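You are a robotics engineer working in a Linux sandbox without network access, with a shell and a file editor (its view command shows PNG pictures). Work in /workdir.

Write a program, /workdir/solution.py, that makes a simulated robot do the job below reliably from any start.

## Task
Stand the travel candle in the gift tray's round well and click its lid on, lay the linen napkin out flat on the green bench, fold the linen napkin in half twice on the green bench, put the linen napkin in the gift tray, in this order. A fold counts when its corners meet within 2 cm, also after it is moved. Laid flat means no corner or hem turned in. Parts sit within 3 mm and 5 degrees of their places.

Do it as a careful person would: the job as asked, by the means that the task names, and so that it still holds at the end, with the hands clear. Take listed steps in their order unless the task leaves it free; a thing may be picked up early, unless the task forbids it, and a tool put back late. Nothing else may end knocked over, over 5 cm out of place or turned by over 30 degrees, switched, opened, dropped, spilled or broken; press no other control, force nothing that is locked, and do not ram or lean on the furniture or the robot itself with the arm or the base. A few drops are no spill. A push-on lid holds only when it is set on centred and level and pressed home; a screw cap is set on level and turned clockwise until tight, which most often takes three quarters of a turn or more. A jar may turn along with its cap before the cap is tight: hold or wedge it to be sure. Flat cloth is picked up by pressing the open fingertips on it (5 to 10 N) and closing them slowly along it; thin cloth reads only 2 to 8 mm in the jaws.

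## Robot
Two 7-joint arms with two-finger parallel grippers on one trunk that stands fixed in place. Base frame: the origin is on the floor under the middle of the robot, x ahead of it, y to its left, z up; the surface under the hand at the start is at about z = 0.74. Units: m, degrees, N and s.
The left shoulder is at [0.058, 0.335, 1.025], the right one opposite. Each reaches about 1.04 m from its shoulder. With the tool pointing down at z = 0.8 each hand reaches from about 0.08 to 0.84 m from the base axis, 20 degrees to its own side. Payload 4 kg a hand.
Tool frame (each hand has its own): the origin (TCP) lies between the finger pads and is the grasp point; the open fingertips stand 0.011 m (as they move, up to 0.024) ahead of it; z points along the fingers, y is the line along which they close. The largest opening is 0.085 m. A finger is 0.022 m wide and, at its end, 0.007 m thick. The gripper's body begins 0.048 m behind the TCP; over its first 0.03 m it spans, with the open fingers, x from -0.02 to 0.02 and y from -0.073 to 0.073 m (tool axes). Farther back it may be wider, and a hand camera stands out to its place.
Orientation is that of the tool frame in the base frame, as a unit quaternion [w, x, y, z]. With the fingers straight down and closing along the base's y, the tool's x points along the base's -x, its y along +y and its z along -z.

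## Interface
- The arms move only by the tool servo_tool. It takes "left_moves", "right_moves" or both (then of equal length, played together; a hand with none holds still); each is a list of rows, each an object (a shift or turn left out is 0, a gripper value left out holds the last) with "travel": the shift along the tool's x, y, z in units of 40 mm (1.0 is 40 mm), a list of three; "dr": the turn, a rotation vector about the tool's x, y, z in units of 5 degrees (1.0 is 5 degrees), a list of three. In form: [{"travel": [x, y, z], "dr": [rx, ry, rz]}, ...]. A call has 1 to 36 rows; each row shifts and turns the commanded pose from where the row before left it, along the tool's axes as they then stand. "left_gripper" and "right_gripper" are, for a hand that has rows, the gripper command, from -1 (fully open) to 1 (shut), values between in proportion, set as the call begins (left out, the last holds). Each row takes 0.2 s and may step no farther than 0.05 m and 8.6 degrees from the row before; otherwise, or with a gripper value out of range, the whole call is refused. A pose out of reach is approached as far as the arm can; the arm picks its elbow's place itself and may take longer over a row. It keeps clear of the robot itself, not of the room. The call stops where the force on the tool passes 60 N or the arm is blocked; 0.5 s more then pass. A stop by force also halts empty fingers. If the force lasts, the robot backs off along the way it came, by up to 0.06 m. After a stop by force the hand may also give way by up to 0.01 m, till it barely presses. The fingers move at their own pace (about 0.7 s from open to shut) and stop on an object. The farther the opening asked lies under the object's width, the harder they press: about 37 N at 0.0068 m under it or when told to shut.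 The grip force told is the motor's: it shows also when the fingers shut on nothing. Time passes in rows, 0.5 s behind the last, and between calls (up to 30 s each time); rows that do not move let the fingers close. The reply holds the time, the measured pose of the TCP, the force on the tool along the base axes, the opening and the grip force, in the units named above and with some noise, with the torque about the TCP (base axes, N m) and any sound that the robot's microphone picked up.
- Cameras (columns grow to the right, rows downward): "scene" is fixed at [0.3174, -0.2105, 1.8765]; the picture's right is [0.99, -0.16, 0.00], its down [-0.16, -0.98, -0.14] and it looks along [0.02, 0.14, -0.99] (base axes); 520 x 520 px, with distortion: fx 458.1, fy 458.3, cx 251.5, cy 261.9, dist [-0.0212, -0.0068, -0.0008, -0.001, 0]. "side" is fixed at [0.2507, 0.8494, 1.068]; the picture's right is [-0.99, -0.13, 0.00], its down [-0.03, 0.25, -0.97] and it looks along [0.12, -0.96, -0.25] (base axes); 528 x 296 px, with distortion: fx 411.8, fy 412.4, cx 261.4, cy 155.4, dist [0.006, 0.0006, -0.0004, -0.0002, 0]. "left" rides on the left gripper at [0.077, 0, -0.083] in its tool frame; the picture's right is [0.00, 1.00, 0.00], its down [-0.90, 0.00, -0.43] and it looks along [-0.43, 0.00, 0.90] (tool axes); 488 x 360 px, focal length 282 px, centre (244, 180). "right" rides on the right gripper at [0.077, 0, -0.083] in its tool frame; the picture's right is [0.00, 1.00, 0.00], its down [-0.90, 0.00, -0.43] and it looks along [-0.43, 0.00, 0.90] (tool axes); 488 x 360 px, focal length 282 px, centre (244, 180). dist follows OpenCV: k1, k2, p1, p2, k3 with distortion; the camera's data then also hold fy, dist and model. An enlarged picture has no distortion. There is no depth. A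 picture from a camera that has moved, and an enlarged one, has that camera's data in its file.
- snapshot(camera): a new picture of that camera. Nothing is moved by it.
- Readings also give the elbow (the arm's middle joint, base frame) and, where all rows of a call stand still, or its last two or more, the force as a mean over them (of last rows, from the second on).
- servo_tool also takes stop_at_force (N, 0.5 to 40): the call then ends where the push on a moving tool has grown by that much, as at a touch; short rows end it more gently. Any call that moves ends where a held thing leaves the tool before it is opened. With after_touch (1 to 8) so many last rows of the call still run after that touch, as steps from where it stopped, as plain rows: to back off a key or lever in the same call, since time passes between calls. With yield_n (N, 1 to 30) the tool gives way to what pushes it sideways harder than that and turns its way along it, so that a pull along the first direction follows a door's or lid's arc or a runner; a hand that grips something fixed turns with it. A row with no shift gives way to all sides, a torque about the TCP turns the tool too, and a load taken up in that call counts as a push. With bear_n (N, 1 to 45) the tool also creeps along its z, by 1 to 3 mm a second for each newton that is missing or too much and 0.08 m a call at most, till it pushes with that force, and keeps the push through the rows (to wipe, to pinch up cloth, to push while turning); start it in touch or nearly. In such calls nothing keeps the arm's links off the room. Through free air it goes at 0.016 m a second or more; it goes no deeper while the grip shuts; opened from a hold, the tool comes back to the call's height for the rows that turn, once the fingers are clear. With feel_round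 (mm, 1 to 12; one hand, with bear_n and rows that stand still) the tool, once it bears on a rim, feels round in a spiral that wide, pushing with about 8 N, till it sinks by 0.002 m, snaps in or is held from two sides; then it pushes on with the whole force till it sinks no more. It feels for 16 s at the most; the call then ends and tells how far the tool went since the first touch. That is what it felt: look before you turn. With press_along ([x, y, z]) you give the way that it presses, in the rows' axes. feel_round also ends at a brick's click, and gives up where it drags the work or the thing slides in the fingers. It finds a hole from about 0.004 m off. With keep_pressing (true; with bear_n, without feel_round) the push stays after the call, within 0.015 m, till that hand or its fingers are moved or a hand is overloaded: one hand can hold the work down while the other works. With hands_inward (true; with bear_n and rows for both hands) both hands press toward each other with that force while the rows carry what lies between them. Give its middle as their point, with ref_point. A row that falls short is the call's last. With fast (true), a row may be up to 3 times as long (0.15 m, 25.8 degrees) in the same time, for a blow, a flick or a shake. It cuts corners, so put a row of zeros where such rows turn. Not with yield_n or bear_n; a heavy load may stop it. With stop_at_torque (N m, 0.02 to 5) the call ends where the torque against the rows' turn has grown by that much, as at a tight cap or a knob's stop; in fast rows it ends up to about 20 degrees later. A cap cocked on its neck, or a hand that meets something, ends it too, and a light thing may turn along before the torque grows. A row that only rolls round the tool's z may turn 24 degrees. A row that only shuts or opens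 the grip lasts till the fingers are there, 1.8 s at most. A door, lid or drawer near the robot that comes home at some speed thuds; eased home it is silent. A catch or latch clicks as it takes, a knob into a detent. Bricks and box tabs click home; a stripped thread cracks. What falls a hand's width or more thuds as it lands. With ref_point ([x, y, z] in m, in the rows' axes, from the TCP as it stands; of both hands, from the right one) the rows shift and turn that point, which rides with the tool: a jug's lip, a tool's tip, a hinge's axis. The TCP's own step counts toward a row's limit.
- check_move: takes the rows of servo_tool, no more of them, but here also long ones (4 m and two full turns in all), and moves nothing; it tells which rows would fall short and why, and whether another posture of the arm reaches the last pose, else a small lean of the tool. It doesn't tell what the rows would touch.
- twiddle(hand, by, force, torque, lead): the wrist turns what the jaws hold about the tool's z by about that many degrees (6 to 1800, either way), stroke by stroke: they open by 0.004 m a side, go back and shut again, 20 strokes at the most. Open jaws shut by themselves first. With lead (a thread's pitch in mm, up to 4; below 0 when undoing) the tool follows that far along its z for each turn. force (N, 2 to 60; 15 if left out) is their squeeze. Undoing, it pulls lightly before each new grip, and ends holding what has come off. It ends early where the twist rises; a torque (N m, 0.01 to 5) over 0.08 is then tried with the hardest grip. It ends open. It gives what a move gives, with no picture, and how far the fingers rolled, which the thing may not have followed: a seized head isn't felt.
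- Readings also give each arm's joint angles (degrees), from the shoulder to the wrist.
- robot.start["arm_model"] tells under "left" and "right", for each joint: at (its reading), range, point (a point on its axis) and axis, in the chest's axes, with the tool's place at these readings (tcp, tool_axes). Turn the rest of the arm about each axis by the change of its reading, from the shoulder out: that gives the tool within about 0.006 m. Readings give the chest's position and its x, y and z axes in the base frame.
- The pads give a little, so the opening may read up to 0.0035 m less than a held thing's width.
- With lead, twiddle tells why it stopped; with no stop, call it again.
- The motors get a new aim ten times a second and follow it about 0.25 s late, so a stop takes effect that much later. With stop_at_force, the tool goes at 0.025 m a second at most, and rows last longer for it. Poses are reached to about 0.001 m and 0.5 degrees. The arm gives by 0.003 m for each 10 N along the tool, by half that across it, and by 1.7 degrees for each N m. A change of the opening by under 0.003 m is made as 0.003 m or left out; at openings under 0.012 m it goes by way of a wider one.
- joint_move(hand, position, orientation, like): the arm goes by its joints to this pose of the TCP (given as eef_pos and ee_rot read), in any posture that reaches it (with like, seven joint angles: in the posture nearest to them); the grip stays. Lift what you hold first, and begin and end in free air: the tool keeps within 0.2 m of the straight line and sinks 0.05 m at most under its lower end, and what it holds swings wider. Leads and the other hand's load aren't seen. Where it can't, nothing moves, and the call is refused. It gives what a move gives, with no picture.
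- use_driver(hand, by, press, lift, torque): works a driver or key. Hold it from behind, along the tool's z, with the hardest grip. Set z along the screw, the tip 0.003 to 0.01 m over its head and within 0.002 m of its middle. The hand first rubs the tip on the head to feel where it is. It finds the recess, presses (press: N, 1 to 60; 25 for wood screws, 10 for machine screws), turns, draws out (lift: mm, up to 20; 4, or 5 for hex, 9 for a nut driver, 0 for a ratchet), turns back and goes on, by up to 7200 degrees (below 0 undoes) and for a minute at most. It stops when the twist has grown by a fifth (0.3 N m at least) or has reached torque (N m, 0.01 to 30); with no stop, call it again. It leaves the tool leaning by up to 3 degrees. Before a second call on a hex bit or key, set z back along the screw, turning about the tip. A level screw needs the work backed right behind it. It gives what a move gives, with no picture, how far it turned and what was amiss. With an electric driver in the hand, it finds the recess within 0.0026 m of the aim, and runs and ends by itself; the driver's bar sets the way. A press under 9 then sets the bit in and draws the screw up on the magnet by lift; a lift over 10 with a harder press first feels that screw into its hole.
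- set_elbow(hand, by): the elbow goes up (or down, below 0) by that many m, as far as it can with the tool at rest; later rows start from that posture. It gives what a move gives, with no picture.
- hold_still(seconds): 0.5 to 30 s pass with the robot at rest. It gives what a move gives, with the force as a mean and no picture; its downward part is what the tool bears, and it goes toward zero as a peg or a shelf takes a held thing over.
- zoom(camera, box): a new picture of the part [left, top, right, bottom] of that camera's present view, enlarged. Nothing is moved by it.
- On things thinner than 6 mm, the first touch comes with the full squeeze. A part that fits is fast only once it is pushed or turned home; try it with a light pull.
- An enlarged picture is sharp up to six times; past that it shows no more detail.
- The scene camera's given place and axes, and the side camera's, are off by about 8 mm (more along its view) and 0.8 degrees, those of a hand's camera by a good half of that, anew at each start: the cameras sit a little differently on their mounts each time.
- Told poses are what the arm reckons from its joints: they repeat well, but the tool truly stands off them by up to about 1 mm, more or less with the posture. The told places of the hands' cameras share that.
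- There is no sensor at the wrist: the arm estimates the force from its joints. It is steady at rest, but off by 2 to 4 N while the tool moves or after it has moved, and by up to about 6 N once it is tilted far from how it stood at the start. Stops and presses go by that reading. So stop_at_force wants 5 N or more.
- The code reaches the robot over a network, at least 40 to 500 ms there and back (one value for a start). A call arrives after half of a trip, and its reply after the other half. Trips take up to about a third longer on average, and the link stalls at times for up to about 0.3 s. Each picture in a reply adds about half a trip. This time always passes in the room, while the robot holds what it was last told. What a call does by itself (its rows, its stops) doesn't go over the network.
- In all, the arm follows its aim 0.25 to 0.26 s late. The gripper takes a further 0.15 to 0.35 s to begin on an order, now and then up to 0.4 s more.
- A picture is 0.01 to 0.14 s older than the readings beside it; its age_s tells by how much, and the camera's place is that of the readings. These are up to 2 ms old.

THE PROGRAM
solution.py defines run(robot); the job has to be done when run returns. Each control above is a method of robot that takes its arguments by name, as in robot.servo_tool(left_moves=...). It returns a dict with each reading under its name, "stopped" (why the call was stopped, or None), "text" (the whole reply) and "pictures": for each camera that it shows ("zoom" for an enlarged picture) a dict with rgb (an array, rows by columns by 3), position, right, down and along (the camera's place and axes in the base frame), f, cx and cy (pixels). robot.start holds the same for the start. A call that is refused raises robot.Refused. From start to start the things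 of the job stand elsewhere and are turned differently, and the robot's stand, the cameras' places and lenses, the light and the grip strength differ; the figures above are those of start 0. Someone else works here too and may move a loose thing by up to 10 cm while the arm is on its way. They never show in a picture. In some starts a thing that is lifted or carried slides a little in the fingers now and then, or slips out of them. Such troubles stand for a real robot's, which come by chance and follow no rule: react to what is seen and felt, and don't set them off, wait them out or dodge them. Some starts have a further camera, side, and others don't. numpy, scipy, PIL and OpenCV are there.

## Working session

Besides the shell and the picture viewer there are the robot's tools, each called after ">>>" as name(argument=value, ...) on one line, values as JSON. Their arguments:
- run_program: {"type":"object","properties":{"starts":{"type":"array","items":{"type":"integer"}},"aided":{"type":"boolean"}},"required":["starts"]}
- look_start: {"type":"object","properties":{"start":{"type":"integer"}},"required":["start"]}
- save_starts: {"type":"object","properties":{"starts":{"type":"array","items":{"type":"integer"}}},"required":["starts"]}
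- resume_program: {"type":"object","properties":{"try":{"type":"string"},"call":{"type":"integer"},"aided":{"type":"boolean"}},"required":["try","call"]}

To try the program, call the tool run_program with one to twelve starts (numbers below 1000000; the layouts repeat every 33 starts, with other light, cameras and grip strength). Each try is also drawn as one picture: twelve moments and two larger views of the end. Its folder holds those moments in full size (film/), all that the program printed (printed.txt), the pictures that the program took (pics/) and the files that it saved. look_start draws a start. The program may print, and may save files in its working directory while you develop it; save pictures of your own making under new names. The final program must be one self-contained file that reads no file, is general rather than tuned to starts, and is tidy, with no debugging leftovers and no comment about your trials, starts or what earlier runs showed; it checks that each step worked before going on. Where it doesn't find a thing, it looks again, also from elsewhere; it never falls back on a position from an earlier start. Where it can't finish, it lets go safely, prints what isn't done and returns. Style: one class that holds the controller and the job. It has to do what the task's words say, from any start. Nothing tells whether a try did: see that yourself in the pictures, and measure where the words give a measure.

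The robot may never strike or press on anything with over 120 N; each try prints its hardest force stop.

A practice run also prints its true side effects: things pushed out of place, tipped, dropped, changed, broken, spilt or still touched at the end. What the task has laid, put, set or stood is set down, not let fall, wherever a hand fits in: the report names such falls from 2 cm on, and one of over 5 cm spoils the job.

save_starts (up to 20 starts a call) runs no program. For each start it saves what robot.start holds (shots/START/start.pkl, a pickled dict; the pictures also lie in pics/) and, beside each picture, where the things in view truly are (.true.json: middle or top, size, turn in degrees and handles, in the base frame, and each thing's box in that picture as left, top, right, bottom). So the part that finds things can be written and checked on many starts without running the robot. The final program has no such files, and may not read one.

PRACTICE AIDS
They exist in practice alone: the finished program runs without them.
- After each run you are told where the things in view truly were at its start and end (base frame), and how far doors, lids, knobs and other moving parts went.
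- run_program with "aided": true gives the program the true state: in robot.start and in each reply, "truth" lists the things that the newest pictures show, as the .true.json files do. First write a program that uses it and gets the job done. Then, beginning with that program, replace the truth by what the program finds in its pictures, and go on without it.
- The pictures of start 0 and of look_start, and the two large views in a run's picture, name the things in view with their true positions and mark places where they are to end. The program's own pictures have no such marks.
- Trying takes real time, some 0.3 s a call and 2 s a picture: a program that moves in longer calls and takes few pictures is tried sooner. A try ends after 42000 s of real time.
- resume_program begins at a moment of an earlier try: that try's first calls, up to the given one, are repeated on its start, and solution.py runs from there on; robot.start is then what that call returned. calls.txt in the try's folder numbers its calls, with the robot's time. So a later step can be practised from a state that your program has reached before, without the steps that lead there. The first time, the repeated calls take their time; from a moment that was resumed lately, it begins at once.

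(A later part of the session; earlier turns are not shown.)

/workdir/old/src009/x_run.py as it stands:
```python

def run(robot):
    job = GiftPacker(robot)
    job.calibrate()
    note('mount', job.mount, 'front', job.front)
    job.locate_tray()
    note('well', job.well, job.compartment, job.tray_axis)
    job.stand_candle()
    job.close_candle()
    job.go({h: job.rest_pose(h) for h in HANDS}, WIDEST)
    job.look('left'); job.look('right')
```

```bash
cd /workdir; cat src/x_hover.py; cat src/x_log.py; cat build.sh final.sh src/x_run.py
```

```text
PATIENCE = 1500
import time
T0 = 1798829489


def minutes():
    return (time.time() - T0) / 60


REPEAT_UNTIL = 0
# name, rise, hover height (None: press), opening, inset
VARIANTS = [('A', 0.065, 0.004, 0.06, 0.014), ('C', 0.085, 0.009, 0.066, 0.014), ('D', 0.065, None, 0.028, 0.013),
            ('E', 0.065, 0.008, 0.06, 0.024)]


class Trial(Logged):
    count = None

    def corners(self):
        return np.array(self.robot.thing('linen napkin')['own_corners'])

    def see_napkin(self):
        global PATIENCE
        note('MINUTES', minutes())
        if minutes() > 68:
            PATIENCE = 0
        return super().see_napkin()

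    def side_zoom(self, at):
        p = self.robot.start['pictures'].get('side')
        if p:
            d = np.array([p['right'], p['down'], p['along']]) @ (at - np.array(p['position']))
            u = d[:2] / d[2] * p['f'] + [p['cx'], p['cy']]
            lo, hi = np.clip(u - [75, 50], 0, None), np.minimum(u + [75, 50], p['rgb'].shape[1::-1])
            if (hi - lo).min() > 30:
                with contextlib.suppress(self.robot.Refused):
                    self.robot.zoom(camera='side', box=[int(v) for v in (*lo, *hi)])

    def take_layers(self, crease, hem, name, rise, hover, opening, inset):
        out, span = unit(crease - hem), length(crease - hem) - 0.013
        slack = span - math.sqrt(span ** 2 - rise * (rise + PINCH))
        spot, yaw = hem + inset * out, heading(out) - 180
        left = pinching('left', crease - 0.013 * out, heading(out) + 180, PINCH, -12 * out)
        raised = shifted(left, -slack * out, rise)
        right = kept_apart(lambda lean: {
            'left': shifted(raised, -0.004 * out),
            'right': pinching('right', spot, yaw, opening, lean * out) if hover is None else touching('right', spot, yaw, hover, lean * out)},
            19)['right']
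        if not self.try_go({'left': shifted(left, z=0.04), 'right': shifted(right, -0.012 * out, 0.035)}, PINCH):
            note('BLOCKED')
            return False
        if not self.gather({'left': left}):
            return False
        self.move({'left': raised}, 0.015)
        self.hold(['right'], width=opening)
        self.look('right')
        self.tent = self.corners()[self.order]
        self.side_zoom(np.append((crease + hem) / 2, 0.78))
        if hover is None:
            self.gather({'right': right})
        else:
            self.move({'right': right}, 0.012)
            for width in (0.04, 0.022, 0.008):
                self.hold(['right'], width=width)
            self.squeeze(['right'])
        level = touching('right', self.tips('right')[:2], yaw, 0.052, 12 * out)
        self.move({'left': shifted(left, z=0.05), 'right': level}, 0.015)
        return True

    def smooth(self, middle, along):
        self.move({h: shifted(self.at(h), z=min(0.012 - self.tips(h)[2], 0) * self.has_cloth(h)) for h in HANDS}, 0.02)
        self.hold(HANDS, width=0.04)
        self.move({h: shifted(self.at(h), z=max(0.05 - self.tips(h)[2], 0)) for h in HANDS})
        poses = {h: touching(h, middle + SIDE[h] * 0.1 * along, self.at(h)[3], 0.004) for h in HANDS}
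        self.move({h: [shifted(self.at(h), SIDE[h] * 0.1 * along), shifted(p, z=0.04)] for h, p in poses.items()})
        self.move(poses, 0.012)
        self.hold(HANDS, 4, bear_n=15)
        self.move({h: shifted(self.at(h), SIDE[h] * 0.04 * along) for h in HANDS}, 0.008, bear_n=15)
        self.move({hand: lifted(hand, self.at(hand)) for hand in HANDS})

    def sweep(self, hands, stances, step=0.03, **options):
        if options.get('width') == 0.035 and self.second:
            self.look('right')
            note('BEFORE RELEASE')
        return super().sweep(hands, stances, step, **options)

    def trial(self, outline):
        """Tells whether the fold was made."""
        self.count = int(self.now['time_s'] * 10) if self.count is None else self.count + 1
        variant = VARIANTS[self.count % len(VARIANTS)]
        c0 = self.corners()[self.order]
        crease, hem = middle_line(outline)
        along = turned(unit(crease - hem), 90)
        note('FOLD2', *variant)
        if not self.take_layers(crease, hem, *variant):
            self.release(HANDS)
            return False
        self.look('right')
        c = self.corners()[self.order]
        tips = self.tips('right')
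        before, after = np.abs((c0[:, :2] - hem) @ along), np.abs((c[:, :2] - tips[:2]) @ along)
        out = unit(self.tips('left')[:2] - tips[:2])
        note('RESULT', variant[0], 'k%d' % self.k, 'W %.1f %.1f' % tuple(self.width(h) * 1e3 for h in HANDS),
             '| before', *('%3.0f' % v for v in before * 1e3),
             '| tent', *('%3.0f' % abs(v) for v in (self.tent[:, :2] - hem) @ along * 1e3),
             '| after', *('%3.0f' % v for v in after * 1e3),
             '| x', *('%3.0f' % v for v in (c[:, :2] - tips[:2]) @ out * 1e3))
        self.k += 1
        good = np.ptp(after) < 0.013 and after.max() < 0.142 and self.has_cloth('right')
        if good and (minutes() > 52 or self.now['time_s'] > 1150) or (minutes() > 66 or self.now['time_s'] > 1400) and self.width('right') > 0.0023:
            self.second = True
            self.fold(self.front + 0.05)
            return True
        self.smooth((crease + hem) / 2, along)
        return False

    def stand_candle(self):
        self.calibrate()
        self.locate_tray()

    def close_candle(self):
        pass

    def pack_napkin(self):
        self.robot.parts = False
        note('mount', self.mount, 'front', self.front)
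        note('lid at 0 well', self.well)
        note('VARIANT', self.front, 'tray', self.tray, self.tray_axis)
        self.napkin = self.workplace() + [0.1, 0.3]
        napkin = self.see_napkin()
        while self.now['time_s'] < PATIENCE:
            outline = self.spread_napkin(napkin)
            c = self.corners()
            near, far = np.argsort(c[:, 0])[:2], np.argsort(c[:, 0])[2:]
            near, far = near[np.argsort(-c[near, 1])], far[np.argsort(-c[far, 1])]
            self.order, self.k, self.second = [near[0], far[0], far[1], near[1]], 0, False
            self.fold_once(outline)
            napkin = self.see_napkin()
            while self.now['time_s'] < 1550 and minutes() < 76:
                off = sides(frame(napkin['outline'])) - NAPKIN_SIDE / np.array([2, 1])
                if not (off.min() > -0.016 and off.max() < 0.016 and hollow(napkin['outline']) < 0.03):
                    note('SPOILT')
                    break
                made = self.trial(napkin['outline'])
                napkin = self.see_napkin()
                if made:
                    if sides(frame(napkin['outline']))[1] < 0.21:
                        self.park('left')
                        empty = self.look_into_tray()
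                        outline = self.see_in_tray(empty) if self.draw_into_tray(napkin['outline']) else None
                        if outline is not None:
                            self.is_packed(outline)
                    return


def run(robot):
    Trial(robot).run()


PATIENCE = 1250
REPEAT_UNTIL = 900
EXCESS, HOLLOW = (0.009, 0.009, 0.018), (0.013, 0.021, 0.028)


class Logged(GiftPacker):
    def report(self, tag, outline, *more):
        t = self.robot.thing('linen napkin')
        c = np.array(t['own_corners']) if t else np.zeros((4, 3))
        g = [length(c[i] - c[j]) for i, j in itertools.combinations(range(4), 2)]
        note(tag, np.round(sides(frame(outline)) * 1e3).astype(int), 'h%.0f' % (hollow(outline) * 1e3), 'a%.3f' % area(outline),
             t and t['lies_open'], t and 'top%.0f' % (t['top_z'] * 1e3 - 740),
             np.array([v * 1e3 for v in g if v < 0.15 and t and t['lies_open'] < 0.56]).round().astype(int), *more)

    def see_napkin(self):
        found = super().see_napkin()
        note('SEE')
        self.report('STATE', found['outline'])
        return found

    def squeeze(self, hands):
        super().squeeze(hands)
        note('W', *('%.1f/%.0f' % (self.width(h) * 1e3, self.now[h + '_grasp_force']) for h in hands))

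    def fold(self, hems):
        note('W lifted', *('%.1f' % (self.width(h) * 1e3) for h in HANDS))
        if hems == self.front + 0.05:
            self.look('right')
        super().fold(hems)

    def pinch(self, grips, opening=PINCH):
        got = super().pinch(grips, opening)
        if not got:
            note('EMPTY')
        return got

    def choose_grips(self, *a):
        c = super().choose_grips(*a)
        d = c[0]['left'] - c[0]['right'] if len(c[0]) > 1 else (0, 1)
        note('CHOICE', 0, 0, '(%d,%s,%.0f)' % (c[1], 'FT'[bool(c[2])], heading(d)))
        return c

    def trail_out(self, *a):
        half = super().trail_out(*a)
        note('LOST') if half is None else note('half', half)
        return half

    def draw(self, outline, side):
        note('DRAW', side)
        super().draw(outline, side)

    def iron(self, outline):
        note('IRON', 'x', len(flaws(outline)))
        super().iron(outline)

    def spread_napkin(self, napkin):
        outline = super().spread_napkin(napkin)
        note('FLAT ')
        return outline

    def fold_again(self, outline):
        note('FOLD2')
        super().fold_again(outline)

    def scoop(self, *a):
        got = super().scoop(*a)
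        self.look('right')
        note('W scoop', got)
        return got

    def unscoop(self, out):
        self.look('right')
        super().unscoop(out)

    def unfold(self, *a):
        note('FIX unfold')
        return super().unfold(*a)

    def is_packed(self, outline):
        good = super().is_packed(outline)
        self.report('TRAY', outline, good, np.abs(outline - self.within_tray(outline)).max(), self.now['time_s'])
        view = self.look('right')
        uv = project(view, np.column_stack([frame(outline), np.full(4, 0.75)]))
        lo, hi = np.clip(uv.min(0) - 8, 0, None), np.minimum(uv.max(0) + 8, (488, 360))
        with contextlib.suppress(self.robot.Refused):
            self.robot.zoom(camera='right', box=[int(v) for v in (*lo, *hi)])
        return good and self.now['time_s'] > REPEAT_UNTIL

    def pack_napkin(self):
        self.robot.parts = False
        note('mount', self.mount, 'front', self.front)
        note('lid at 0 well', self.well)
        note('VARIANT', self.front, 'tray', self.tray, self.tray_axis)
        super().pack_napkin()


def run(robot):
    Logged(robot).run()
#!/bin/bash
# build.sh [extra...] : development build
cd /workdir; cat src/a_head.py src/b_see.py $(ls src/c_cloth.py 2>/dev/null) src/d_job.py $(ls src/e_job.py 2>/dev/null) ${1:-src/x_run.py} src/dev.py > solution.py; python -c "import ast;ast.parse(open('solution.py').read())"
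#!/bin/bash
cd /workdir; cat src/a_head.py src/b_see.py src/c_cloth.py src/d_job.py src/e_job.py src/x_run.py > solution.py; python -c "import ast;ast.parse(open('solution.py').read())"


def run(robot):
    GiftPacker(robot).run()
```

```bash
cd /workdir; cat src/d_job.py; cat src/dev.py
```

```text
# ---------------------------------------------------------------------- controller and job

class GiftPacker:
    """Moves the two arms and does the job step by step; a step that can't be done raises RuntimeError."""

    def __init__(self, robot):
        self.robot, self.now = robot, robot.start
        self.mat = dict.fromkeys(HANDS)
        self.mount = dict.fromkeys(HANDS, np.zeros(6))
        self.front = self.well = self.tray = self.tray_axis = self.napkin = None
        # The way along x in which the napkin was last laid out, and where the hands then let it go.
        self.laid, self.held = 0, []
        self.clicked = False

    # ------------------------------------------------------------------------------ moving

    def at(self, hand):
        """The hand's measured pose."""
        position, (w, x, y, z) = self.now[hand + '_eef_pos'], self.now[hand + '_ee_rot']
        tool = Rotation.from_quat([x, y, z, w]).as_matrix()
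        lean = unit(tool[:2, 2]) * math.degrees(math.atan2(length(tool[:2, 2]), -tool[2, 2]))
        yaw = -heading((axes(pose(position, 0, 0, lean)).T @ tool)[:2, 0])
        wound = heading(position - SHOULDER[hand]) + SIDE[hand] * (180 - self.now[hand + '_joint angles'][6])
        return pose(position, position[2], wound + wrap(yaw - wound), lean)

    def width(self, hand):
        return self.now[hand + '_width']

    def is_at(self, hand, p):
        miss = self.at(hand) - p
        return length(miss[:3]) < 0.004 and abs(wrap(miss[3])) + length(miss[4:]) < 4

    def move(self, paths, step=0.048, turn=8.3, width=None, rows=1, **options):
        """Takes the hands together through their waypoints, and tells what stopped them, if anything."""
        ways = [np.vstack([self.at(hand), path]) for hand, path in paths.items()]
        ways = np.array([np.pad(w, ((0, max(map(len, ways)) - len(w)), (0, 0)), 'edge') for w in ways])
        legs = np.diff(ways, axis=1)
        need = np.maximum(np.linalg.norm(legs[..., :3], axis=2) / step,
                          (np.abs(legs[..., 3]) + np.linalg.norm(legs[..., 4:], axis=2)) / turn).max(0)
        knots = np.append(0, np.cumsum(need + 1e-6))
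        count, moves = max(rows, math.ceil(knots[-1] - 1e-3)), {}
        for hand, way in zip(paths, ways):
            way = np.column_stack([np.interp(np.linspace(0, knots[-1], count + 1), knots, c) for c in way.T])
            moves[hand] = [{'travel': (axes(a).T @ (b - a)[:3] / 0.04).tolist(),
                            'dr': (Rotation.from_matrix(axes(a).T @ axes(b)).as_rotvec(degrees=True) / 5).tolist()}
                           for a, b in zip(way, way[1:])]
            if width is not None:
                options[hand + '_gripper'] = float(np.clip(1 - 2 * width / WIDEST, -1, 1))
        for k in range(0, count, 36):
            self.now = self.robot.servo_tool(**{h + '_moves': m[k:k + 36] for h, m in moves.items()}, **options)
            self.clicked |= 'snap' in self.now['text'] or 'click' in self.now['text']
            if self.now['stopped']:
                return self.now['stopped']
        return None

    def hold(self, hands, rows=1, **options):
        return self.move({hand: self.at(hand) for hand in hands}, rows=rows, **options)

    def try_go(self, targets, width=None):
        """Takes empty hands to their poses, a long way through free air; tells whether they got there."""
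        far = [h for h, p in targets.items() if length((p - self.at(h))[:2]) > 0.07 or abs((p - self.at(h))[3]) > 30]
        low = [h for h in far if self.at(h)[2] < FREE_AIR - 0.01]
        if low:
            self.move({hand: lifted(hand, self.at(hand)) for hand in low})
        for hand in far:
            p = lifted(hand, targets[hand])
            x, y, z, w = Rotation.from_matrix(axes(p)).as_quat()
            with contextlib.suppress(self.robot.Refused):
                self.now = self.robot.joint_move(hand=hand, position=p[:3].tolist(), orientation=[w, x, y, z],
                                                 like=elbow_up(hand, p))
        if not all(self.is_at(h, p) and (width is None or abs(self.width(h) - width) < 0.003) for h, p in targets.items()):
            self.move({h: [lifted(h, p) if h in far else p, p] for h, p in targets.items()}, width=width)
        return all(self.is_at(hand, p) for hand, p in targets.items())

    def go(self, targets, width=None):
        if not (self.try_go(targets, width) or self.try_go(targets, width)):
            raise RuntimeError(f'the {" or ".join(targets)} hand does not get where it should')

    # ----------------------------------------------------------------------------- looking

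    def look(self, hand):
        picture = self.robot.snapshot(camera=hand)['pictures'][hand]
        view = remount(make_view(picture, hand, self.mat[hand]), self.mount[hand])
        self.mat[hand] = view['mat']
        return view

    def calibrate(self):
        """Finds the bench's front edge and how the cameras sit on the hands, from views of the mat."""
        self.go({hand: pose((0.36, SIDE[hand] * 0.22), 1.1, SIDE[hand] * 10) for hand in reversed(HANDS)}, WIDEST)
        views = [self.look(hand) for hand in HANDS]
        x = min(find_front(views) + 0.2, 0.58)
        for yaw, z in ((190, 0.92), (100, 0.92), (10, 0.9), (10, 1.0)):
            self.go({hand: pose((x, SIDE[hand] * 0.23), z, SIDE[hand] * yaw) for hand in HANDS}, WIDEST)
            views += [self.look(hand) for hand in HANDS]
        self.mount = mount_errors(views)
        self.front = find_front([remount(view, self.mount[view['hand']]) for view in views])

    def survey(self, finder):
        """Looks over the bench from one place after another till finder, given a view, finds something."""
        for ahead, aside, z in ((0.05, 0.25, 1.1), (0.0, 0.4, 1.05), (0.15, 0.15, 1.05), (0.2, 0.35, 1.0)):
            self.go({h: reaching(h, (max(self.front + ahead, 0.3), SIDE[h] * min(aside, 0.3 + 0.1 * SIDE[h])), z, SIDE[h] * 15)
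                     for h in HANDS}, WIDEST)
            for hand in HANDS:
                found = finder(self.look(hand))
                if found is not None:
                    return found
        return None

    def inspect(self, hand, kind, guess, yaw):
        """Looks closely at a round thing from just above, and gives the middle of its top or None."""
        target = reaching(hand, guess[:2] + 0.05 * toward(yaw), max(guess[2] + 0.07, 0.845), yaw)
        self.go({hand: target}, 0.076)
        return spot_round(self.look(hand), kind, guess, 0.014)

    def locate_tray(self):
        """Finds the tray's well and compartment."""
        middle = self.tray
        for z in (1.1, 1.12, 1.15, 1.08):
            if middle is None:
                middle = self.survey(lambda view: find_tray(view)[0] if view['hand'] == 'right' else None)
            if middle is None:
                break
            self.go({'right': reaching('right', middle + [0, 0.015], z, -90)})
            view = self.look('right')
            middle, axis = find_tray(view)
            if axis is None:
                continue
            if self.tray_axis is None:
                self.tray_axis = max(axis, -axis, key=lambda way: fit_round(
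                    view, 'well', np.append(middle + WELL_OFFSET * way, TRAY_TOP), 0.012)[1])
            self.tray_axis = axis * np.sign(self.tray_axis @ axis)
            self.tray, self.well = middle, middle + WELL_OFFSET * self.tray_axis
            return
        raise RuntimeError('the gift tray is not found')

    # ---------------------------------------------------------------------- candle and lid

    def room_map(self, view):
        """Points of the bench and how far each lies from the nearest thing on it that the view shows."""
        points = grid((self.front, -0.7), (self.front + 0.6, 0.75), 2 * CELL, BENCH + 0.01)
        return points[..., :2], depth(~shrink(bench_map([view], points)[1], 1)) * 2 * CELL

    def roomy_yaw(self, hand, top, view):
        """The yaw at which the open fingers have most room beside a part."""
        points, room = self.room_map(view)

        def cost(turn):
            fingers = [top[:2] + reach * toward(SIDE[hand] * turn + 90) for reach in (-0.06, 0.06)]
            free = min(0.02, *(room.flat[np.linalg.norm(points - f, axis=2).argmin()] for f in fingers))
            uneven = abs(axes(reaching(hand, top, BENCH + 0.025, SIDE[hand] * turn))[2, 1])
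            return turn / 8000 + uneven / 2 - free

        return SIDE[hand] * min(range(20, 171, 15), key=cost)

    def relay_spot(self, view):
        """A bare place near the bench's front that both hands reach."""
        points, room = self.room_map(view)
        far = np.max([np.linalg.norm(points - SHOULDER[hand][:2], axis=2) for hand in HANDS], 0)
        inside = np.minimum(points[..., 0] - self.front, points[..., 1] - self.well[1] - TRAY_SIZE[1] / 2)
        score = np.minimum(np.minimum(room, inside), 0.09) - 0.1 * far - (far > 0.65)
        return points.reshape(-1, 2)[score.argmax()]

    def route(self, start, end, view):
        """Points of a short way over the bench from start to end that keeps off what lies between."""
        points, room = self.room_map(view)
        room[np.linalg.norm(points - start, axis=2) < 0.05] = 1
        room[points[..., 1] < self.well[1] + TRAY_SIZE[1]] = 1

        def cost(way):
            cells = np.clip((way - points[0, 0]) / (2 * CELL), 0, np.array(room.shape) - 1).astype(int)
            crowded = np.clip(0.05 - room[tuple(cells.T)], 0, None)
            return np.linalg.norm(np.diff(way, axis=0), axis=1) @ (1 + 200 * crowded[1:])

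        low, high = np.minimum(start, end), np.maximum(start, end) + 0.02
        vias = [(start + end) / 2, *grid((self.front + 0.03, low[1]), high, 0.02, 0)[..., :2].reshape(-1, 2)]
        return min((np.vstack([np.linspace(start, via, 25), np.linspace(via, end, 25)]) for via in vias), key=cost)

    def holds(self, hand, kind):
        return abs(self.width(hand) - ROUND[kind]['width']) < 0.004 and self.now[hand + '_grasp_force'] > 5

    def let_go(self, hand):
        for _ in range(2):
            if self.width(hand) < 0.07:
                self.hold([hand], width=0.076)
        self.move({hand: lifted(hand, self.at(hand))})

    def pick(self, hand, kind, guess, yaw):
        """Grips the candle or lid by its sides, and gives the middle of its top in the tool's axes, or None."""
        shape = ROUND[kind]
        top = self.inspect(hand, kind, guess, yaw)
        if top is None:
            return None
        grip = reaching(hand, top, top[2] - shape['height'] + shape['tips'] + tip_ahead(shape['width']), yaw)
        self.move({hand: shifted(grip, z=top[2] + 0.035 - grip[2])})
        self.move({hand: grip}, 0.005, stop_at_force=12)
        between = spot_round(self.look(hand), kind, top, 0.008)
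        if self.is_at(hand, grip) and between is not None and length(between - top) < 0.005:
            self.hold([hand], width=shape['width'] - 0.008)
            if self.holds(hand, kind):
                return axes(grip).T @ (top - self.at(hand)[:3]) * [1, 0, 1]
        self.let_go(hand)
        return None

    def carry(self, hand, kind, held, way, yaw):
        """Carries the held part low along the way, and higher near the well; tells whether it got there."""
        here, lift = self.at(hand), held[2] + ROUND[kind]['height']
        feet = np.interp(np.linalg.norm(way - self.well, axis=1), [0.08, 0.14], [ROUND[kind]['over'], TRAY_TOP + 0.008])
        path = [pose(xy, foot + lift, turn, turned(here[4:], turn - here[3]))
                for xy, foot, turn in zip(way, feet, np.interp(range(len(way)), [10, 40], [here[3], yaw]))]
        self.move({hand: path}, 0.035)
        return self.holds(hand, kind) and self.is_at(hand, path[-1])

    def set_down(self, hand, kind, held, xy, floor, rim):
        """Lowers the held part onto the floor at xy; where it lands on a rim instead, feels round for the way in."""
        p, tool = self.at(hand), axes(self.at(hand))
        seen = fit_round(self.look(hand), kind, p[:3] + tool @ held, 0.012, [tool[:, 2], np.zeros(3)])[0]
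        slid = (seen - p[:3]) @ tool[:, 2] - held[2]
        foot = tool @ (held + [0, 0, slid if 0.0045 < abs(slid) < 0.011 else 0]) - [0, 0, ROUND[kind]['height']]
        down = pose(xy - foot[:2], floor - foot[2], p[3], p[4:])
        misses = grid_around((0, 0), 0.006, 0.0003, 0)[..., :2]
        belief = np.exp(-(misses ** 2).sum(-1) / (2 * 0.0015 ** 2))
        for _ in range(12):
            aim = shifted(down, misses.reshape(-1, 2)[blur(belief, 3).argmax()])
            over = shifted(aim, z=rim - floor + 0.006)
            self.move({hand: [pose(self.at(hand), max(over[2], self.at(hand)[2]), p[3], p[4:]),
                              pose(over, max(over[2], self.at(hand)[2]), p[3], p[4:]), over]}, 0.02, rows=2)
            self.move({hand: shifted(aim, z=-0.008)}, 0.002, stop_at_force=6)
            if not self.holds(hand, kind):
                return False
            if rim == floor or self.at(hand)[2] - down[2] < (rim - floor) / 2:
                return True
            belief[np.linalg.norm(misses - (self.at(hand) - down)[:2], axis=-1) < 0.0012] *= 0.1
        return False

    def transfer(self, hand, kind, top, view, to_well):
        """Takes the candle or lid from where it is to the well, or to a place where the right hand gets it."""
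        shape, yaw = ROUND[kind], SIDE[hand] * 70
        held = self.pick(hand, kind, top, self.roomy_yaw(hand, top, view))
        if held is None:
            return False
        if to_well and self.carry(hand, kind, held, self.route(top[:2], self.well + 0.06 * toward(yaw), view), yaw):
            self.move({hand: shifted(self.at(hand), z=max(0.0, 0.835 - self.at(hand)[2]))})
            seat = spot_round(self.look(hand), shape['seat'], np.append(self.well, shape['rim']), 0.012)
            if seat is not None:
                self.well = seat[:2]
                if self.set_down(hand, kind, held, self.well, shape['floor'], shape['rim']):
                    self.let_go(hand)
                    return True
        if self.holds(hand, kind):
            spot = self.relay_spot(view)
            self.carry(hand, kind, held, self.route(self.at(hand)[:2], spot, view), yaw)
            if self.holds(hand, kind):
                self.set_down(hand, kind, held, self.at(hand)[:2], BENCH, BENCH)
        self.let_go(hand)
        return False

    def bring(self, kind):
        """Finds the candle or lid and sets it in its place at the well, by way of the left hand if need be."""
        def finder(view):
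            top = find_round(view, kind)
            return None if top is None else (top, view)

        for _ in range(8):
            found = self.survey(finder)
            if found is None:
                break
            top, view = found
            if length((top - SHOULDER['right'])[:2]) > 0.66:
                self.transfer('left', kind, top, view, False)
                continue
            self.go({'left': pose((0.3, 0.5), 1.05, 40)})
            if not self.transfer('right', kind, top, view, True):
                self.locate_tray()
                continue
            top = self.inspect('right', kind, np.append(self.well, ROUND[kind]['floor'] + ROUND[kind]['height']), -70)
            if top is not None and length(top[:2] - self.well) < 0.005:
                self.well = top[:2] if kind == 'candle' else self.well
                return
            if top is not None:
                self.transfer('right', kind, top, view, False)
        raise RuntimeError(f'the {kind} does not get to its place')

    def stand_candle(self):
        self.calibrate()
        self.locate_tray()
        self.bring('candle')

    def close_candle(self):
        """Sets the lid on the candle and presses it home with the shut fingertips."""
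        self.clicked = False
        self.bring('lid')
        seated = pose(self.well, ROUND['lid']['floor'] + ROUND['lid']['height'] + tip_ahead(0), -70)
        self.go({'right': shifted(seated, z=0.025)}, 0)
        self.hold(['right'], width=0)
        for deeper in (0.0, 0.0015, 0.003):
            self.move({'right': shifted(seated, z=-0.005)}, 0.003, stop_at_force=8)
            self.hold(['right'], 8, bear_n=45)
            if deeper and not self.clicked:
                self.move({'right': shifted(self.at('right'), z=-deeper)}, rows=3)
            home = self.clicked or deeper == 0.003 and self.at('right')[2] < seated[2]
            self.move({'right': shifted(seated, z=0.03)})
            if home:
                return
        raise RuntimeError('the lid does not click on')



# ---------------------------------------------------------------- development wrapper
import pickle as _pickle, time as _time, traceback as _tb, builtins as _bi


class _Logged:
    def __init__(self, robot):
        self._r, self.start, self.Refused, self.n = robot, robot.start, robot.Refused, 0
        self.log = open('log.txt', 'w', buffering=1)
        self.dump = open('calls.pkl', 'wb')
        self.truth = robot.start.get('truth')
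        self._save('start', {}, robot.start)

    def _save(self, name, kw, r):
        r = dict(r)
        r['pictures'] = {c: dict(p, rgb=cv2.imencode('.png', p['rgb'])[1]) for c, p in r.get('pictures', {}).items()}
        _pickle.dump((name, kw, r), self.dump); self.dump.flush()

    def __getattr__(self, name):
        def call(**kw):
            t = _time.time()
            r = getattr(self._r, name)(**kw)
            self.n += 1
            self._save(name, kw, r)
            if r.get('truth') and r.get('pictures'): self.truth = r['truth']
            args = {k: (len(v) if k.endswith('moves') else np.round(v, 3).tolist() if not isinstance(v, (str, bool)) else v) for k, v in kw.items()}
            s = f'#{self.n} {name} {args} real {_time.time() - t:.0f}'
            if 'time_s' in r:
                s += f" t={r['time_s']}"
                for h in ('left', 'right'):
                    if h + '_moves' in kw or kw.get('hand') == h:
                        s += f" | {h[0]} {r[h + '_eef_pos']} F{r[h + '_wrist_force']} w{r[h + '_width']} g{r[h + '_grasp_force']}"
                extra = [l for l in r['text'].split('\n') if not l.startswith(('time_s', 'left_', 'right_', 'chest', 'left joints', 'right joints'))]
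                if extra: s += ' || ' + ' / '.join(extra)
            elif name == 'check_move':
                s += ' ' + r['text']
            elif r.get('truth'):
                for o in r['truth']:
                    if o['name'] == 'linen napkin': s += f" nap {o['own_corners']} open {o['lies_open']} top {o['top_z']}"
                    elif o['name'].startswith('travel') and getattr(self, 'parts', True): s += f" {o['name'][-3:]} {o['centre']} tilt {o['tilt']}"
            self.log.write(s + '\n')
            return r
        return call

    def thing(self, name):
        for o in self.truth or []:
            if o['name'] == name: return o


_LOG = []


def note(*a):
    s = ' '.join(str(np.round(x, 4).tolist()) if isinstance(x, (np.ndarray, np.floating, float)) else str(x) for x in a)
    if _LOG: _LOG[0].write('    ' + s + '\n')
    else: _bi.print('    ' + s)


_run = run


def run(robot):
    r = _Logged(robot)
    _LOG[:] = [r.log]
    try:
        _run(r)
    except Exception:
        note(_tb.format_exc())
        print(_tb.format_exc()[-400:])
```

```bash
cd /workdir; cat src/c_cloth.py; cat an30.py sum.sh pk.py; python an30.py 024
```

```text
# ---------------------------------------------------------------------- finding the napkin

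def cross(a, b):
    return a[..., 0] * b[..., 1] - a[..., 1] * b[..., 0]


def trace(mask, points):
    """A mask's outline, counterclockwise, with a point every millimetre."""
    cells = max(cv2.findContours(mask.astype(np.uint8), cv2.RETR_EXTERNAL, cv2.CHAIN_APPROX_NONE)[0], key=len)[:, 0]
    line = gaussian_filter1d(points[cells[:, 1], cells[:, 0], :2], 1.2, axis=0, mode='wrap')
    line = line if cross(line, np.roll(line, -1, 0)).sum() > 0 else line[::-1]
    line = np.vstack([line, line[0]])
    run = np.append(0, np.cumsum(np.linalg.norm(np.diff(line, axis=0), axis=1)))
    return np.column_stack([np.interp(np.arange(0, run[-1], 0.001), run, c) for c in line.T])


def find_napkin(views, points, free):
    """The napkin on the free points: its outline, where that is red, and whether all of it shows; or None."""
    bare, covered = bench_map(views, points)
    cell, covered = points[1, 0, 0] - points[0, 0, 0], covered & free
    linen = np.any([sample(v, v['clear'] & (v['warm'] > 0.2) & (np.abs(v['blue'] - 0.02) < 0.08), points) > 0.5
                    for v in views], 0)
    red = np.any([sample(v, v['clear'] & (v['warm'] > 0.55), points) > 0.5 for v in views], 0)
    parts = [b for b in blobs(shrink(covered, 4)) if (b & linen).sum() > max(0.4 * b.sum(), 0.004 / cell ** 2)
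             and (b & red).sum() > 0.004 * b.sum()]
    if not parts:
        return None
    mask = grow(parts[0], 9) & grow(shrink(covered, 2), 3) & covered
    outline = trace(mask, points)
    return {'outline': outline, 'red': cKDTree(points[red & mask][:, :2]).query(outline)[0] < 0.006,
            'whole': bare[grow(mask, 3) & ~mask].mean() > 0.97}


def find_newcomer(before, after, points):
    """The outline of what has come into the tray between two views of it, or None."""
    change = np.abs(sample(after, after['warm'], points) - sample(before, before['warm'], points)) > 0.05
    parts = blobs(shrink(grow(change & (sample(after, after['clear'], points) > 0.99), 2), 10))
    return trace(grow(parts[0], 12) & shrink(grow(change, 3), 3), points) if parts else None


def inner_angles(outline, reach):
    back, ahead = np.roll(outline, reach, 0) - outline, np.roll(outline, -reach, 0) - outline
    return np.degrees(np.arctan2(cross(ahead, back), (ahead * back).sum(1))) % 360


def vertex(outline, k, reach=30):
    """The outline at its point k: the place, the way inward, and how much it looks like a corner of the napkin."""
    sides = [np.take(outline, k + way * np.arange(6, reach + 6), 0, mode='wrap') for way in (1, -1)]
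    middles, ways = [s.mean(0) for s in sides], [unit(s[-10:].mean(0) - s[:10].mean(0)) for s in sides]
    tip = middles[0] + ways[0] * cross(middles[1] - middles[0], ways[1]) / max(cross(*ways), 0.2)
    bent = max(np.abs(cross(s - m, w)).max() for s, m, w in zip(sides, middles, ways))
    blunt = np.linalg.norm(outline - tip, axis=1).min()
    angle = heading([ways[0] @ ways[1], cross(*ways)]) % 360
    return {'index': k, 'at': tip if blunt < 0.006 else outline[k], 'inward': toward(heading(ways[0]) + angle / 2),
            'angle': angle,
            'square': 1 / (1 + ((angle - 90) / (15 if angle > 90 else 30)) ** 2 + ((blunt + 2 * bent) / 0.007) ** 2)}


def vertices(outline):
    angles = inner_angles(outline, 30)
    return [vertex(outline, k) for k in np.flatnonzero((angles < 150) & (angles == minimum_filter1d(angles, 30, mode='wrap')))]


def ranked_pairs(napkin, trailing, weights):
    """Pairs of points that likely lie on one hem, at best at its corners: (score, first, next), the best first.

    trailing tells for each point of the outline how far it lies behind the edge that was last held: what hung
    lowest is a true corner or hem, while the held edge may be a mere fold. weights tell how much that counts
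    for the point that trails less and for the one that trails more. In a heap, a red stripe marks a hem; once
    the napkin is open, a puckered hem comes first, to be stretched.
    """
    outline = napkin['outline']
    jutting, notches = vertices(outline), np.clip(inner_angles(outline, 20) - 190, 0, None)
    opened = area(outline) > OPENED
    plain = [dict(vertex(outline, k), square=0.0) for k in range(0, len(outline), 25)]
    pairs = []
    for a, b in itertools.chain(itertools.permutations(jutting, 2), itertools.product(jutting, plain),
                                itertools.product(plain, jutting)):
        between = (a['index'] + np.arange((b['index'] - a['index']) % len(outline))) % len(outline)
        span, way, run = length(b['at'] - a['at']), unit(b['at'] - a['at']), len(between) / 1000
        if span < 0.17 or run > 0.45:
            continue
        straight = 1 / (1 + (np.abs(cross(outline[between] - a['at'], way)).max() / 0.02) ** 2)
        fitting = 1 / (1 + ((span - np.clip(span, 0.3, 0.34)) / 0.015) ** 2)
        limit = min(0.21 + 0.2 * straight, NAPKIN_SIDE + 0.013)
        behind = np.sort(np.clip(trailing[[a['index'], b['index']]], 0, 0.25))
        puckered = notches[between].max() > 55 and behind[1] > 0.06
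        score = (1.4 * max(a['square'], b['square']) + 0.7 * min(a['square'], b['square']) + straight * (0.3 + fitting)
                 + 3 * min(run, limit) - 6 * max(run - limit, 0) - notches[between].sum() / 2500 + behind @ weights
                 + (2.5 * puckered if opened else 0.8 * napkin['red'][between].mean()))
        pairs.append((score, a, b))
    return sorted(pairs, key=lambda pair: -pair[0])


def inside(outline, points):
    """How far each point lies inside the outline."""
    distance, k = cKDTree(outline).query(points)
    along = np.roll(outline, -3, 0) - np.roll(outline, 3, 0)
    return distance * np.sign(cross(along[k], points - outline[k]))


def pinch_spot(outline, point, closing, opening):
    """The place nearest to a point at which both fingertips stand on the cloth, and how far off that is."""
    spots = grid_around(point, 0.06, CELL, 0)[..., :2].reshape(-1, 2)
    margin = np.minimum(*(inside(outline, spots + s * (opening / 2 + 0.0035) * closing) for s in (1, -1)))
    off = np.linalg.norm(spots - point, axis=1) + 5 * np.clip(0.007 - margin, 0, None)
    return spots[off.argmin()], off.min()


def frame(outline):
    """The corners of the smallest rectangle round the outline, counterclockwise from the near left one."""
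    box = cv2.boxPoints(cv2.minAreaRect((outline * 1000).astype(np.float32))).astype(float) / 1000
    return np.array(sorted(box, key=lambda c: (heading(c - box.mean(0)) - 90) % 360))


def sides(box):
    """The rectangle's short and long side."""
    return np.sort(np.linalg.norm(box[:2] - box[1:3], axis=1))


def hollow(outline):
    """How far the outline stays behind the rectangle round it, at the worst place."""
    box = frame(outline)
    rim = np.linspace(box, np.roll(box, -1, 0), 40).reshape(-1, 1, 2)
    return np.linalg.norm(rim - outline, axis=2).min(1).max()


def square_rim(outline):
    """Points along each side of the square that the whole napkin could fill, in the order of the frame."""
    box = frame(outline)
    for k in (1, 3):
        lack = NAPKIN_SIDE - length(box[k] - box[0])
        if lack > 0.012:
            box = box + lack * np.outer(np.sign((box - box.mean(0)) @ (box[k] - box[0])), unit(box[k] - box[0]))
    return np.linspace(box, np.roll(box, -1, 0), 40, axis=1)


def flaws(outline):
    """Where the outline stays behind the whole napkin's square: (point of the square, point of the outline)."""
    rim = square_rim(outline).reshape(-1, 2)
    lacks, nearest = cKDTree(outline).query(rim)
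    found = []
    while lacks.max() > 0.0085:
        k = lacks.argmax()
        found.append((rim[k], outline[nearest[k]]))
        lacks[np.linalg.norm(rim - rim[k], axis=1) < 0.06] = 0
    return found


def middle_line(outline):
    """The middles of the crease and of the hems of the once folded napkin."""
    box = frame(outline)
    crease, hem = (outline[np.linalg.norm(outline - box[k].mean(0), axis=1).argmin()] for k in ([2, 3], [0, 1]))
    out = turned(unit(box[0] + box[3] - box[1] - box[2]), -90)
    crease, hem = (box.mean(0) + (end - box.mean(0)) @ out * out for end in (crease, hem))
    return hem + out * min(length(crease - hem), NAPKIN_SIDE / 2 + 0.002), hem


def area(outline):
    return cross(outline, np.roll(outline, -1, 0)).sum() / 2


def is_folded(outline, folds):
    """Whether the outline is that of the napkin neatly folded so many times; 0 for the napkin laid flat."""
    off = sides(frame(outline)) - NAPKIN_SIDE / np.array([[1, 1], [2, 1], [2, 2]][folds])
    return off.min() > -SHORTFALL[folds] and off.max() < EXCESS[folds] and hollow(outline) < HOLLOW[folds]


import re,glob,ast,sys,numpy as np
for f in sorted(glob.glob(f'runs/{sys.argv[1]}*/log.txt')):
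    c=None;P={};st=0
    def show(tag):
        d=c[order]; mid=d.mean(0)
        print(f[14:17],n,tag.ljust(8),'x',*('%4.0f'%v for v in (d[:,0]-mid[0])*1e3),' y',*('%4.0f'%v for v in (d[:,1]-mid[1])*1e3),' z',*('%2.0f'%v for v in d[:,2]*1e3-741),' mid',np.round(mid[:2],3),'r',P['r'])
    for l in open(f):
        m=re.search(r'nap (\[\[.*\]\]) open ([\d.]+)',l)
        if m: c=np.array(ast.literal_eval(m[1]))
        if l.startswith('#'):
            n=int(l.split()[0][1:])
            for h,p in re.findall(r'\| ([lr]) (\[.*?\])',l): P[h]=np.array(ast.literal_eval(p))
        if l.startswith('    FLAT'):
            near, far = np.argsort(c[:, 0])[:2], np.argsort(c[:, 0])[2:]
            near, far = near[np.argsort(-c[near, 1])], far[np.argsort(-c[far, 1])]
            order=[near[0], far[0], far[1], near[1]]
        if l.startswith('    BEFORE RELEASE'): show('held'); st=1
        if st==1 and l.startswith('    STATE'): show('laid'); st=2
        if st==2 and l.startswith('    W scoop'): show('scooped'); st=3
        if st and l.startswith('    TRAY'): show('tray'); st=0
#!/bin/bash
for f in runs/$1_*; do echo "== $f $(grep -o 'VARIANT [0-9.]*' $f/log.txt)"; awk '/^#/{n=$1} / t=[0-9]/{match($0,/ t=[0-9]+/); t=substr($0,RSTART+3,RLENGTH-3)} /^    (STATE|TRAY)/{s=$0; sub(/^ +/,"",s); sub(/STATE /,"",s); sub(/ a0\.[0-9]+/,"",s); last=s; if(show||/TRAY/){printf "%s{%s} ",n,s}; show=0} /^    FLAT/{printf "\n  FLAT@%s ",t; show=1} /^    W lifted/{printf "W%s/%s ",$3,$4} /^    FOLD2/{printf "F2 "; show=1} /^    FIX/{printf "unfold "} /^    (Trace|Runt)/{print} END{print "end",t}' $f/log.txt | sed 's/, /,/g'; done
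import sys
from cv import *
from st import groups
# pk.py cols w run:from:to  -- all hand snapshots between two call numbers
items=[]
for a in sys.argv[3:]:
    run,lo,hi=a.split(':')[:3]; C=load(run); G=groups(run,C); see={k for g in G for k in g}
    for k in range(int(lo),min(int(hi)+1,len(C))):
        if C[k][0]=='snapshot' and C[k][1]['camera'] in HANDS:
            if k in see:
                g=[g for g in G if g[0]==k]
                if g: t,im=draw(run,C,g[0],marks=lambda *a:''); items.append((t,cv2.copyMakeBorder(cv2.resize(im,(360,360)),0,0,64,64,0)))
                continue
            h=C[k][1]['camera']; b=C[k][2]
            im=pic(C,k)['rgb']; im=np.clip(im*(230/np.percentile(im,99.5)),0,255).astype(np.uint8)
            items.append((f"{run.split('start')[1]}#{k} {h[0]}",im))
sheet(items,int(sys.argv[1]),int(sys.argv[2]))
930 575 held     x    0   -7   -9   16  y    4   -3    3   -4  z 12  4  3  0  mid [ 0.391 -0.08 ] r [ 0.505  -0.044   0.7718]
930 582 laid     x   -1   -7   -8   17  y    5   -1    3   -6  z 11  4  3  0  mid [ 0.391 -0.074] r [ 0.4426 -0.1097  1.0606]
930 598 scooped  x   -1   -7   -9   16  y    5   -1    3   -6  z 12  4  4  0  mid [ 0.387 -0.075] r [0.5247 0.0201 0.7666]
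930 608 tray     x    3   -1    4   -5  y   -2    4    5   -6  z 16  9  9  5  mid [ 0.452 -0.296] r [ 0.5029 -0.3842  0.9995]
938 514 held     x  -14  -15  -11   41  y  -14  -11  -20   46  z  0  0  0 -1  mid [ 0.51  -0.071] r [ 0.6033 -0.0401  0.773 ]
938 521 laid     x  -15  -16  -12   44  y  -15  -11  -18   45  z  1  0  0 -1  mid [ 0.512 -0.07 ] r [ 0.5404 -0.1103  1.06  ]
954 581 held     x    1   -2  -10   11  y  -19  -16   18   17  z  0  0  0  0  mid [ 0.453 -0.074] r [ 0.5524 -0.0412  0.7728]
954 588 laid     x   -3   -4   -6   13  y  -18  -16   17   16  z  1  0  0  0  mid [ 0.469 -0.076] r [ 0.4907 -0.1094  1.0606]
954 602 scooped  x   -3   -4   -6   13  y  -15  -15   17   14  z  1  0  0  0  mid [ 0.458 -0.068] r [0.5722 0.0358 0.7667]
954 612 tray     x  -15  -14   17   13  y   -1    3    1   -4  z  5  5  6  5  mid [ 0.523 -0.241] r [ 0.5514 -0.3366  1.0001]
956 579 held     x   -9   -6   -2   16  y    6    0   -1   -5  z  2  1  0  0  mid [ 0.362 -0.091] r [ 0.455  -0.0397  0.7737]
956 586 laid     x  -10   -7   -1   17  y    4    1   -0   -4  z  5  2  0  0  mid [ 0.367 -0.093] r [ 0.3921 -0.1103  1.0604]
956 600 scooped  x  -10   -6   -1   18  y    3    1    0   -4  z  5  2  0  0  mid [ 0.365 -0.093] r [0.4805 0.0199 0.7658]
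956 610 tray     x    4    1   -1   -4  y    3    2   -1   -5  z 11 10  5  5  mid [ 0.404 -0.343] r [ 0.453  -0.4357  1.0005]
```

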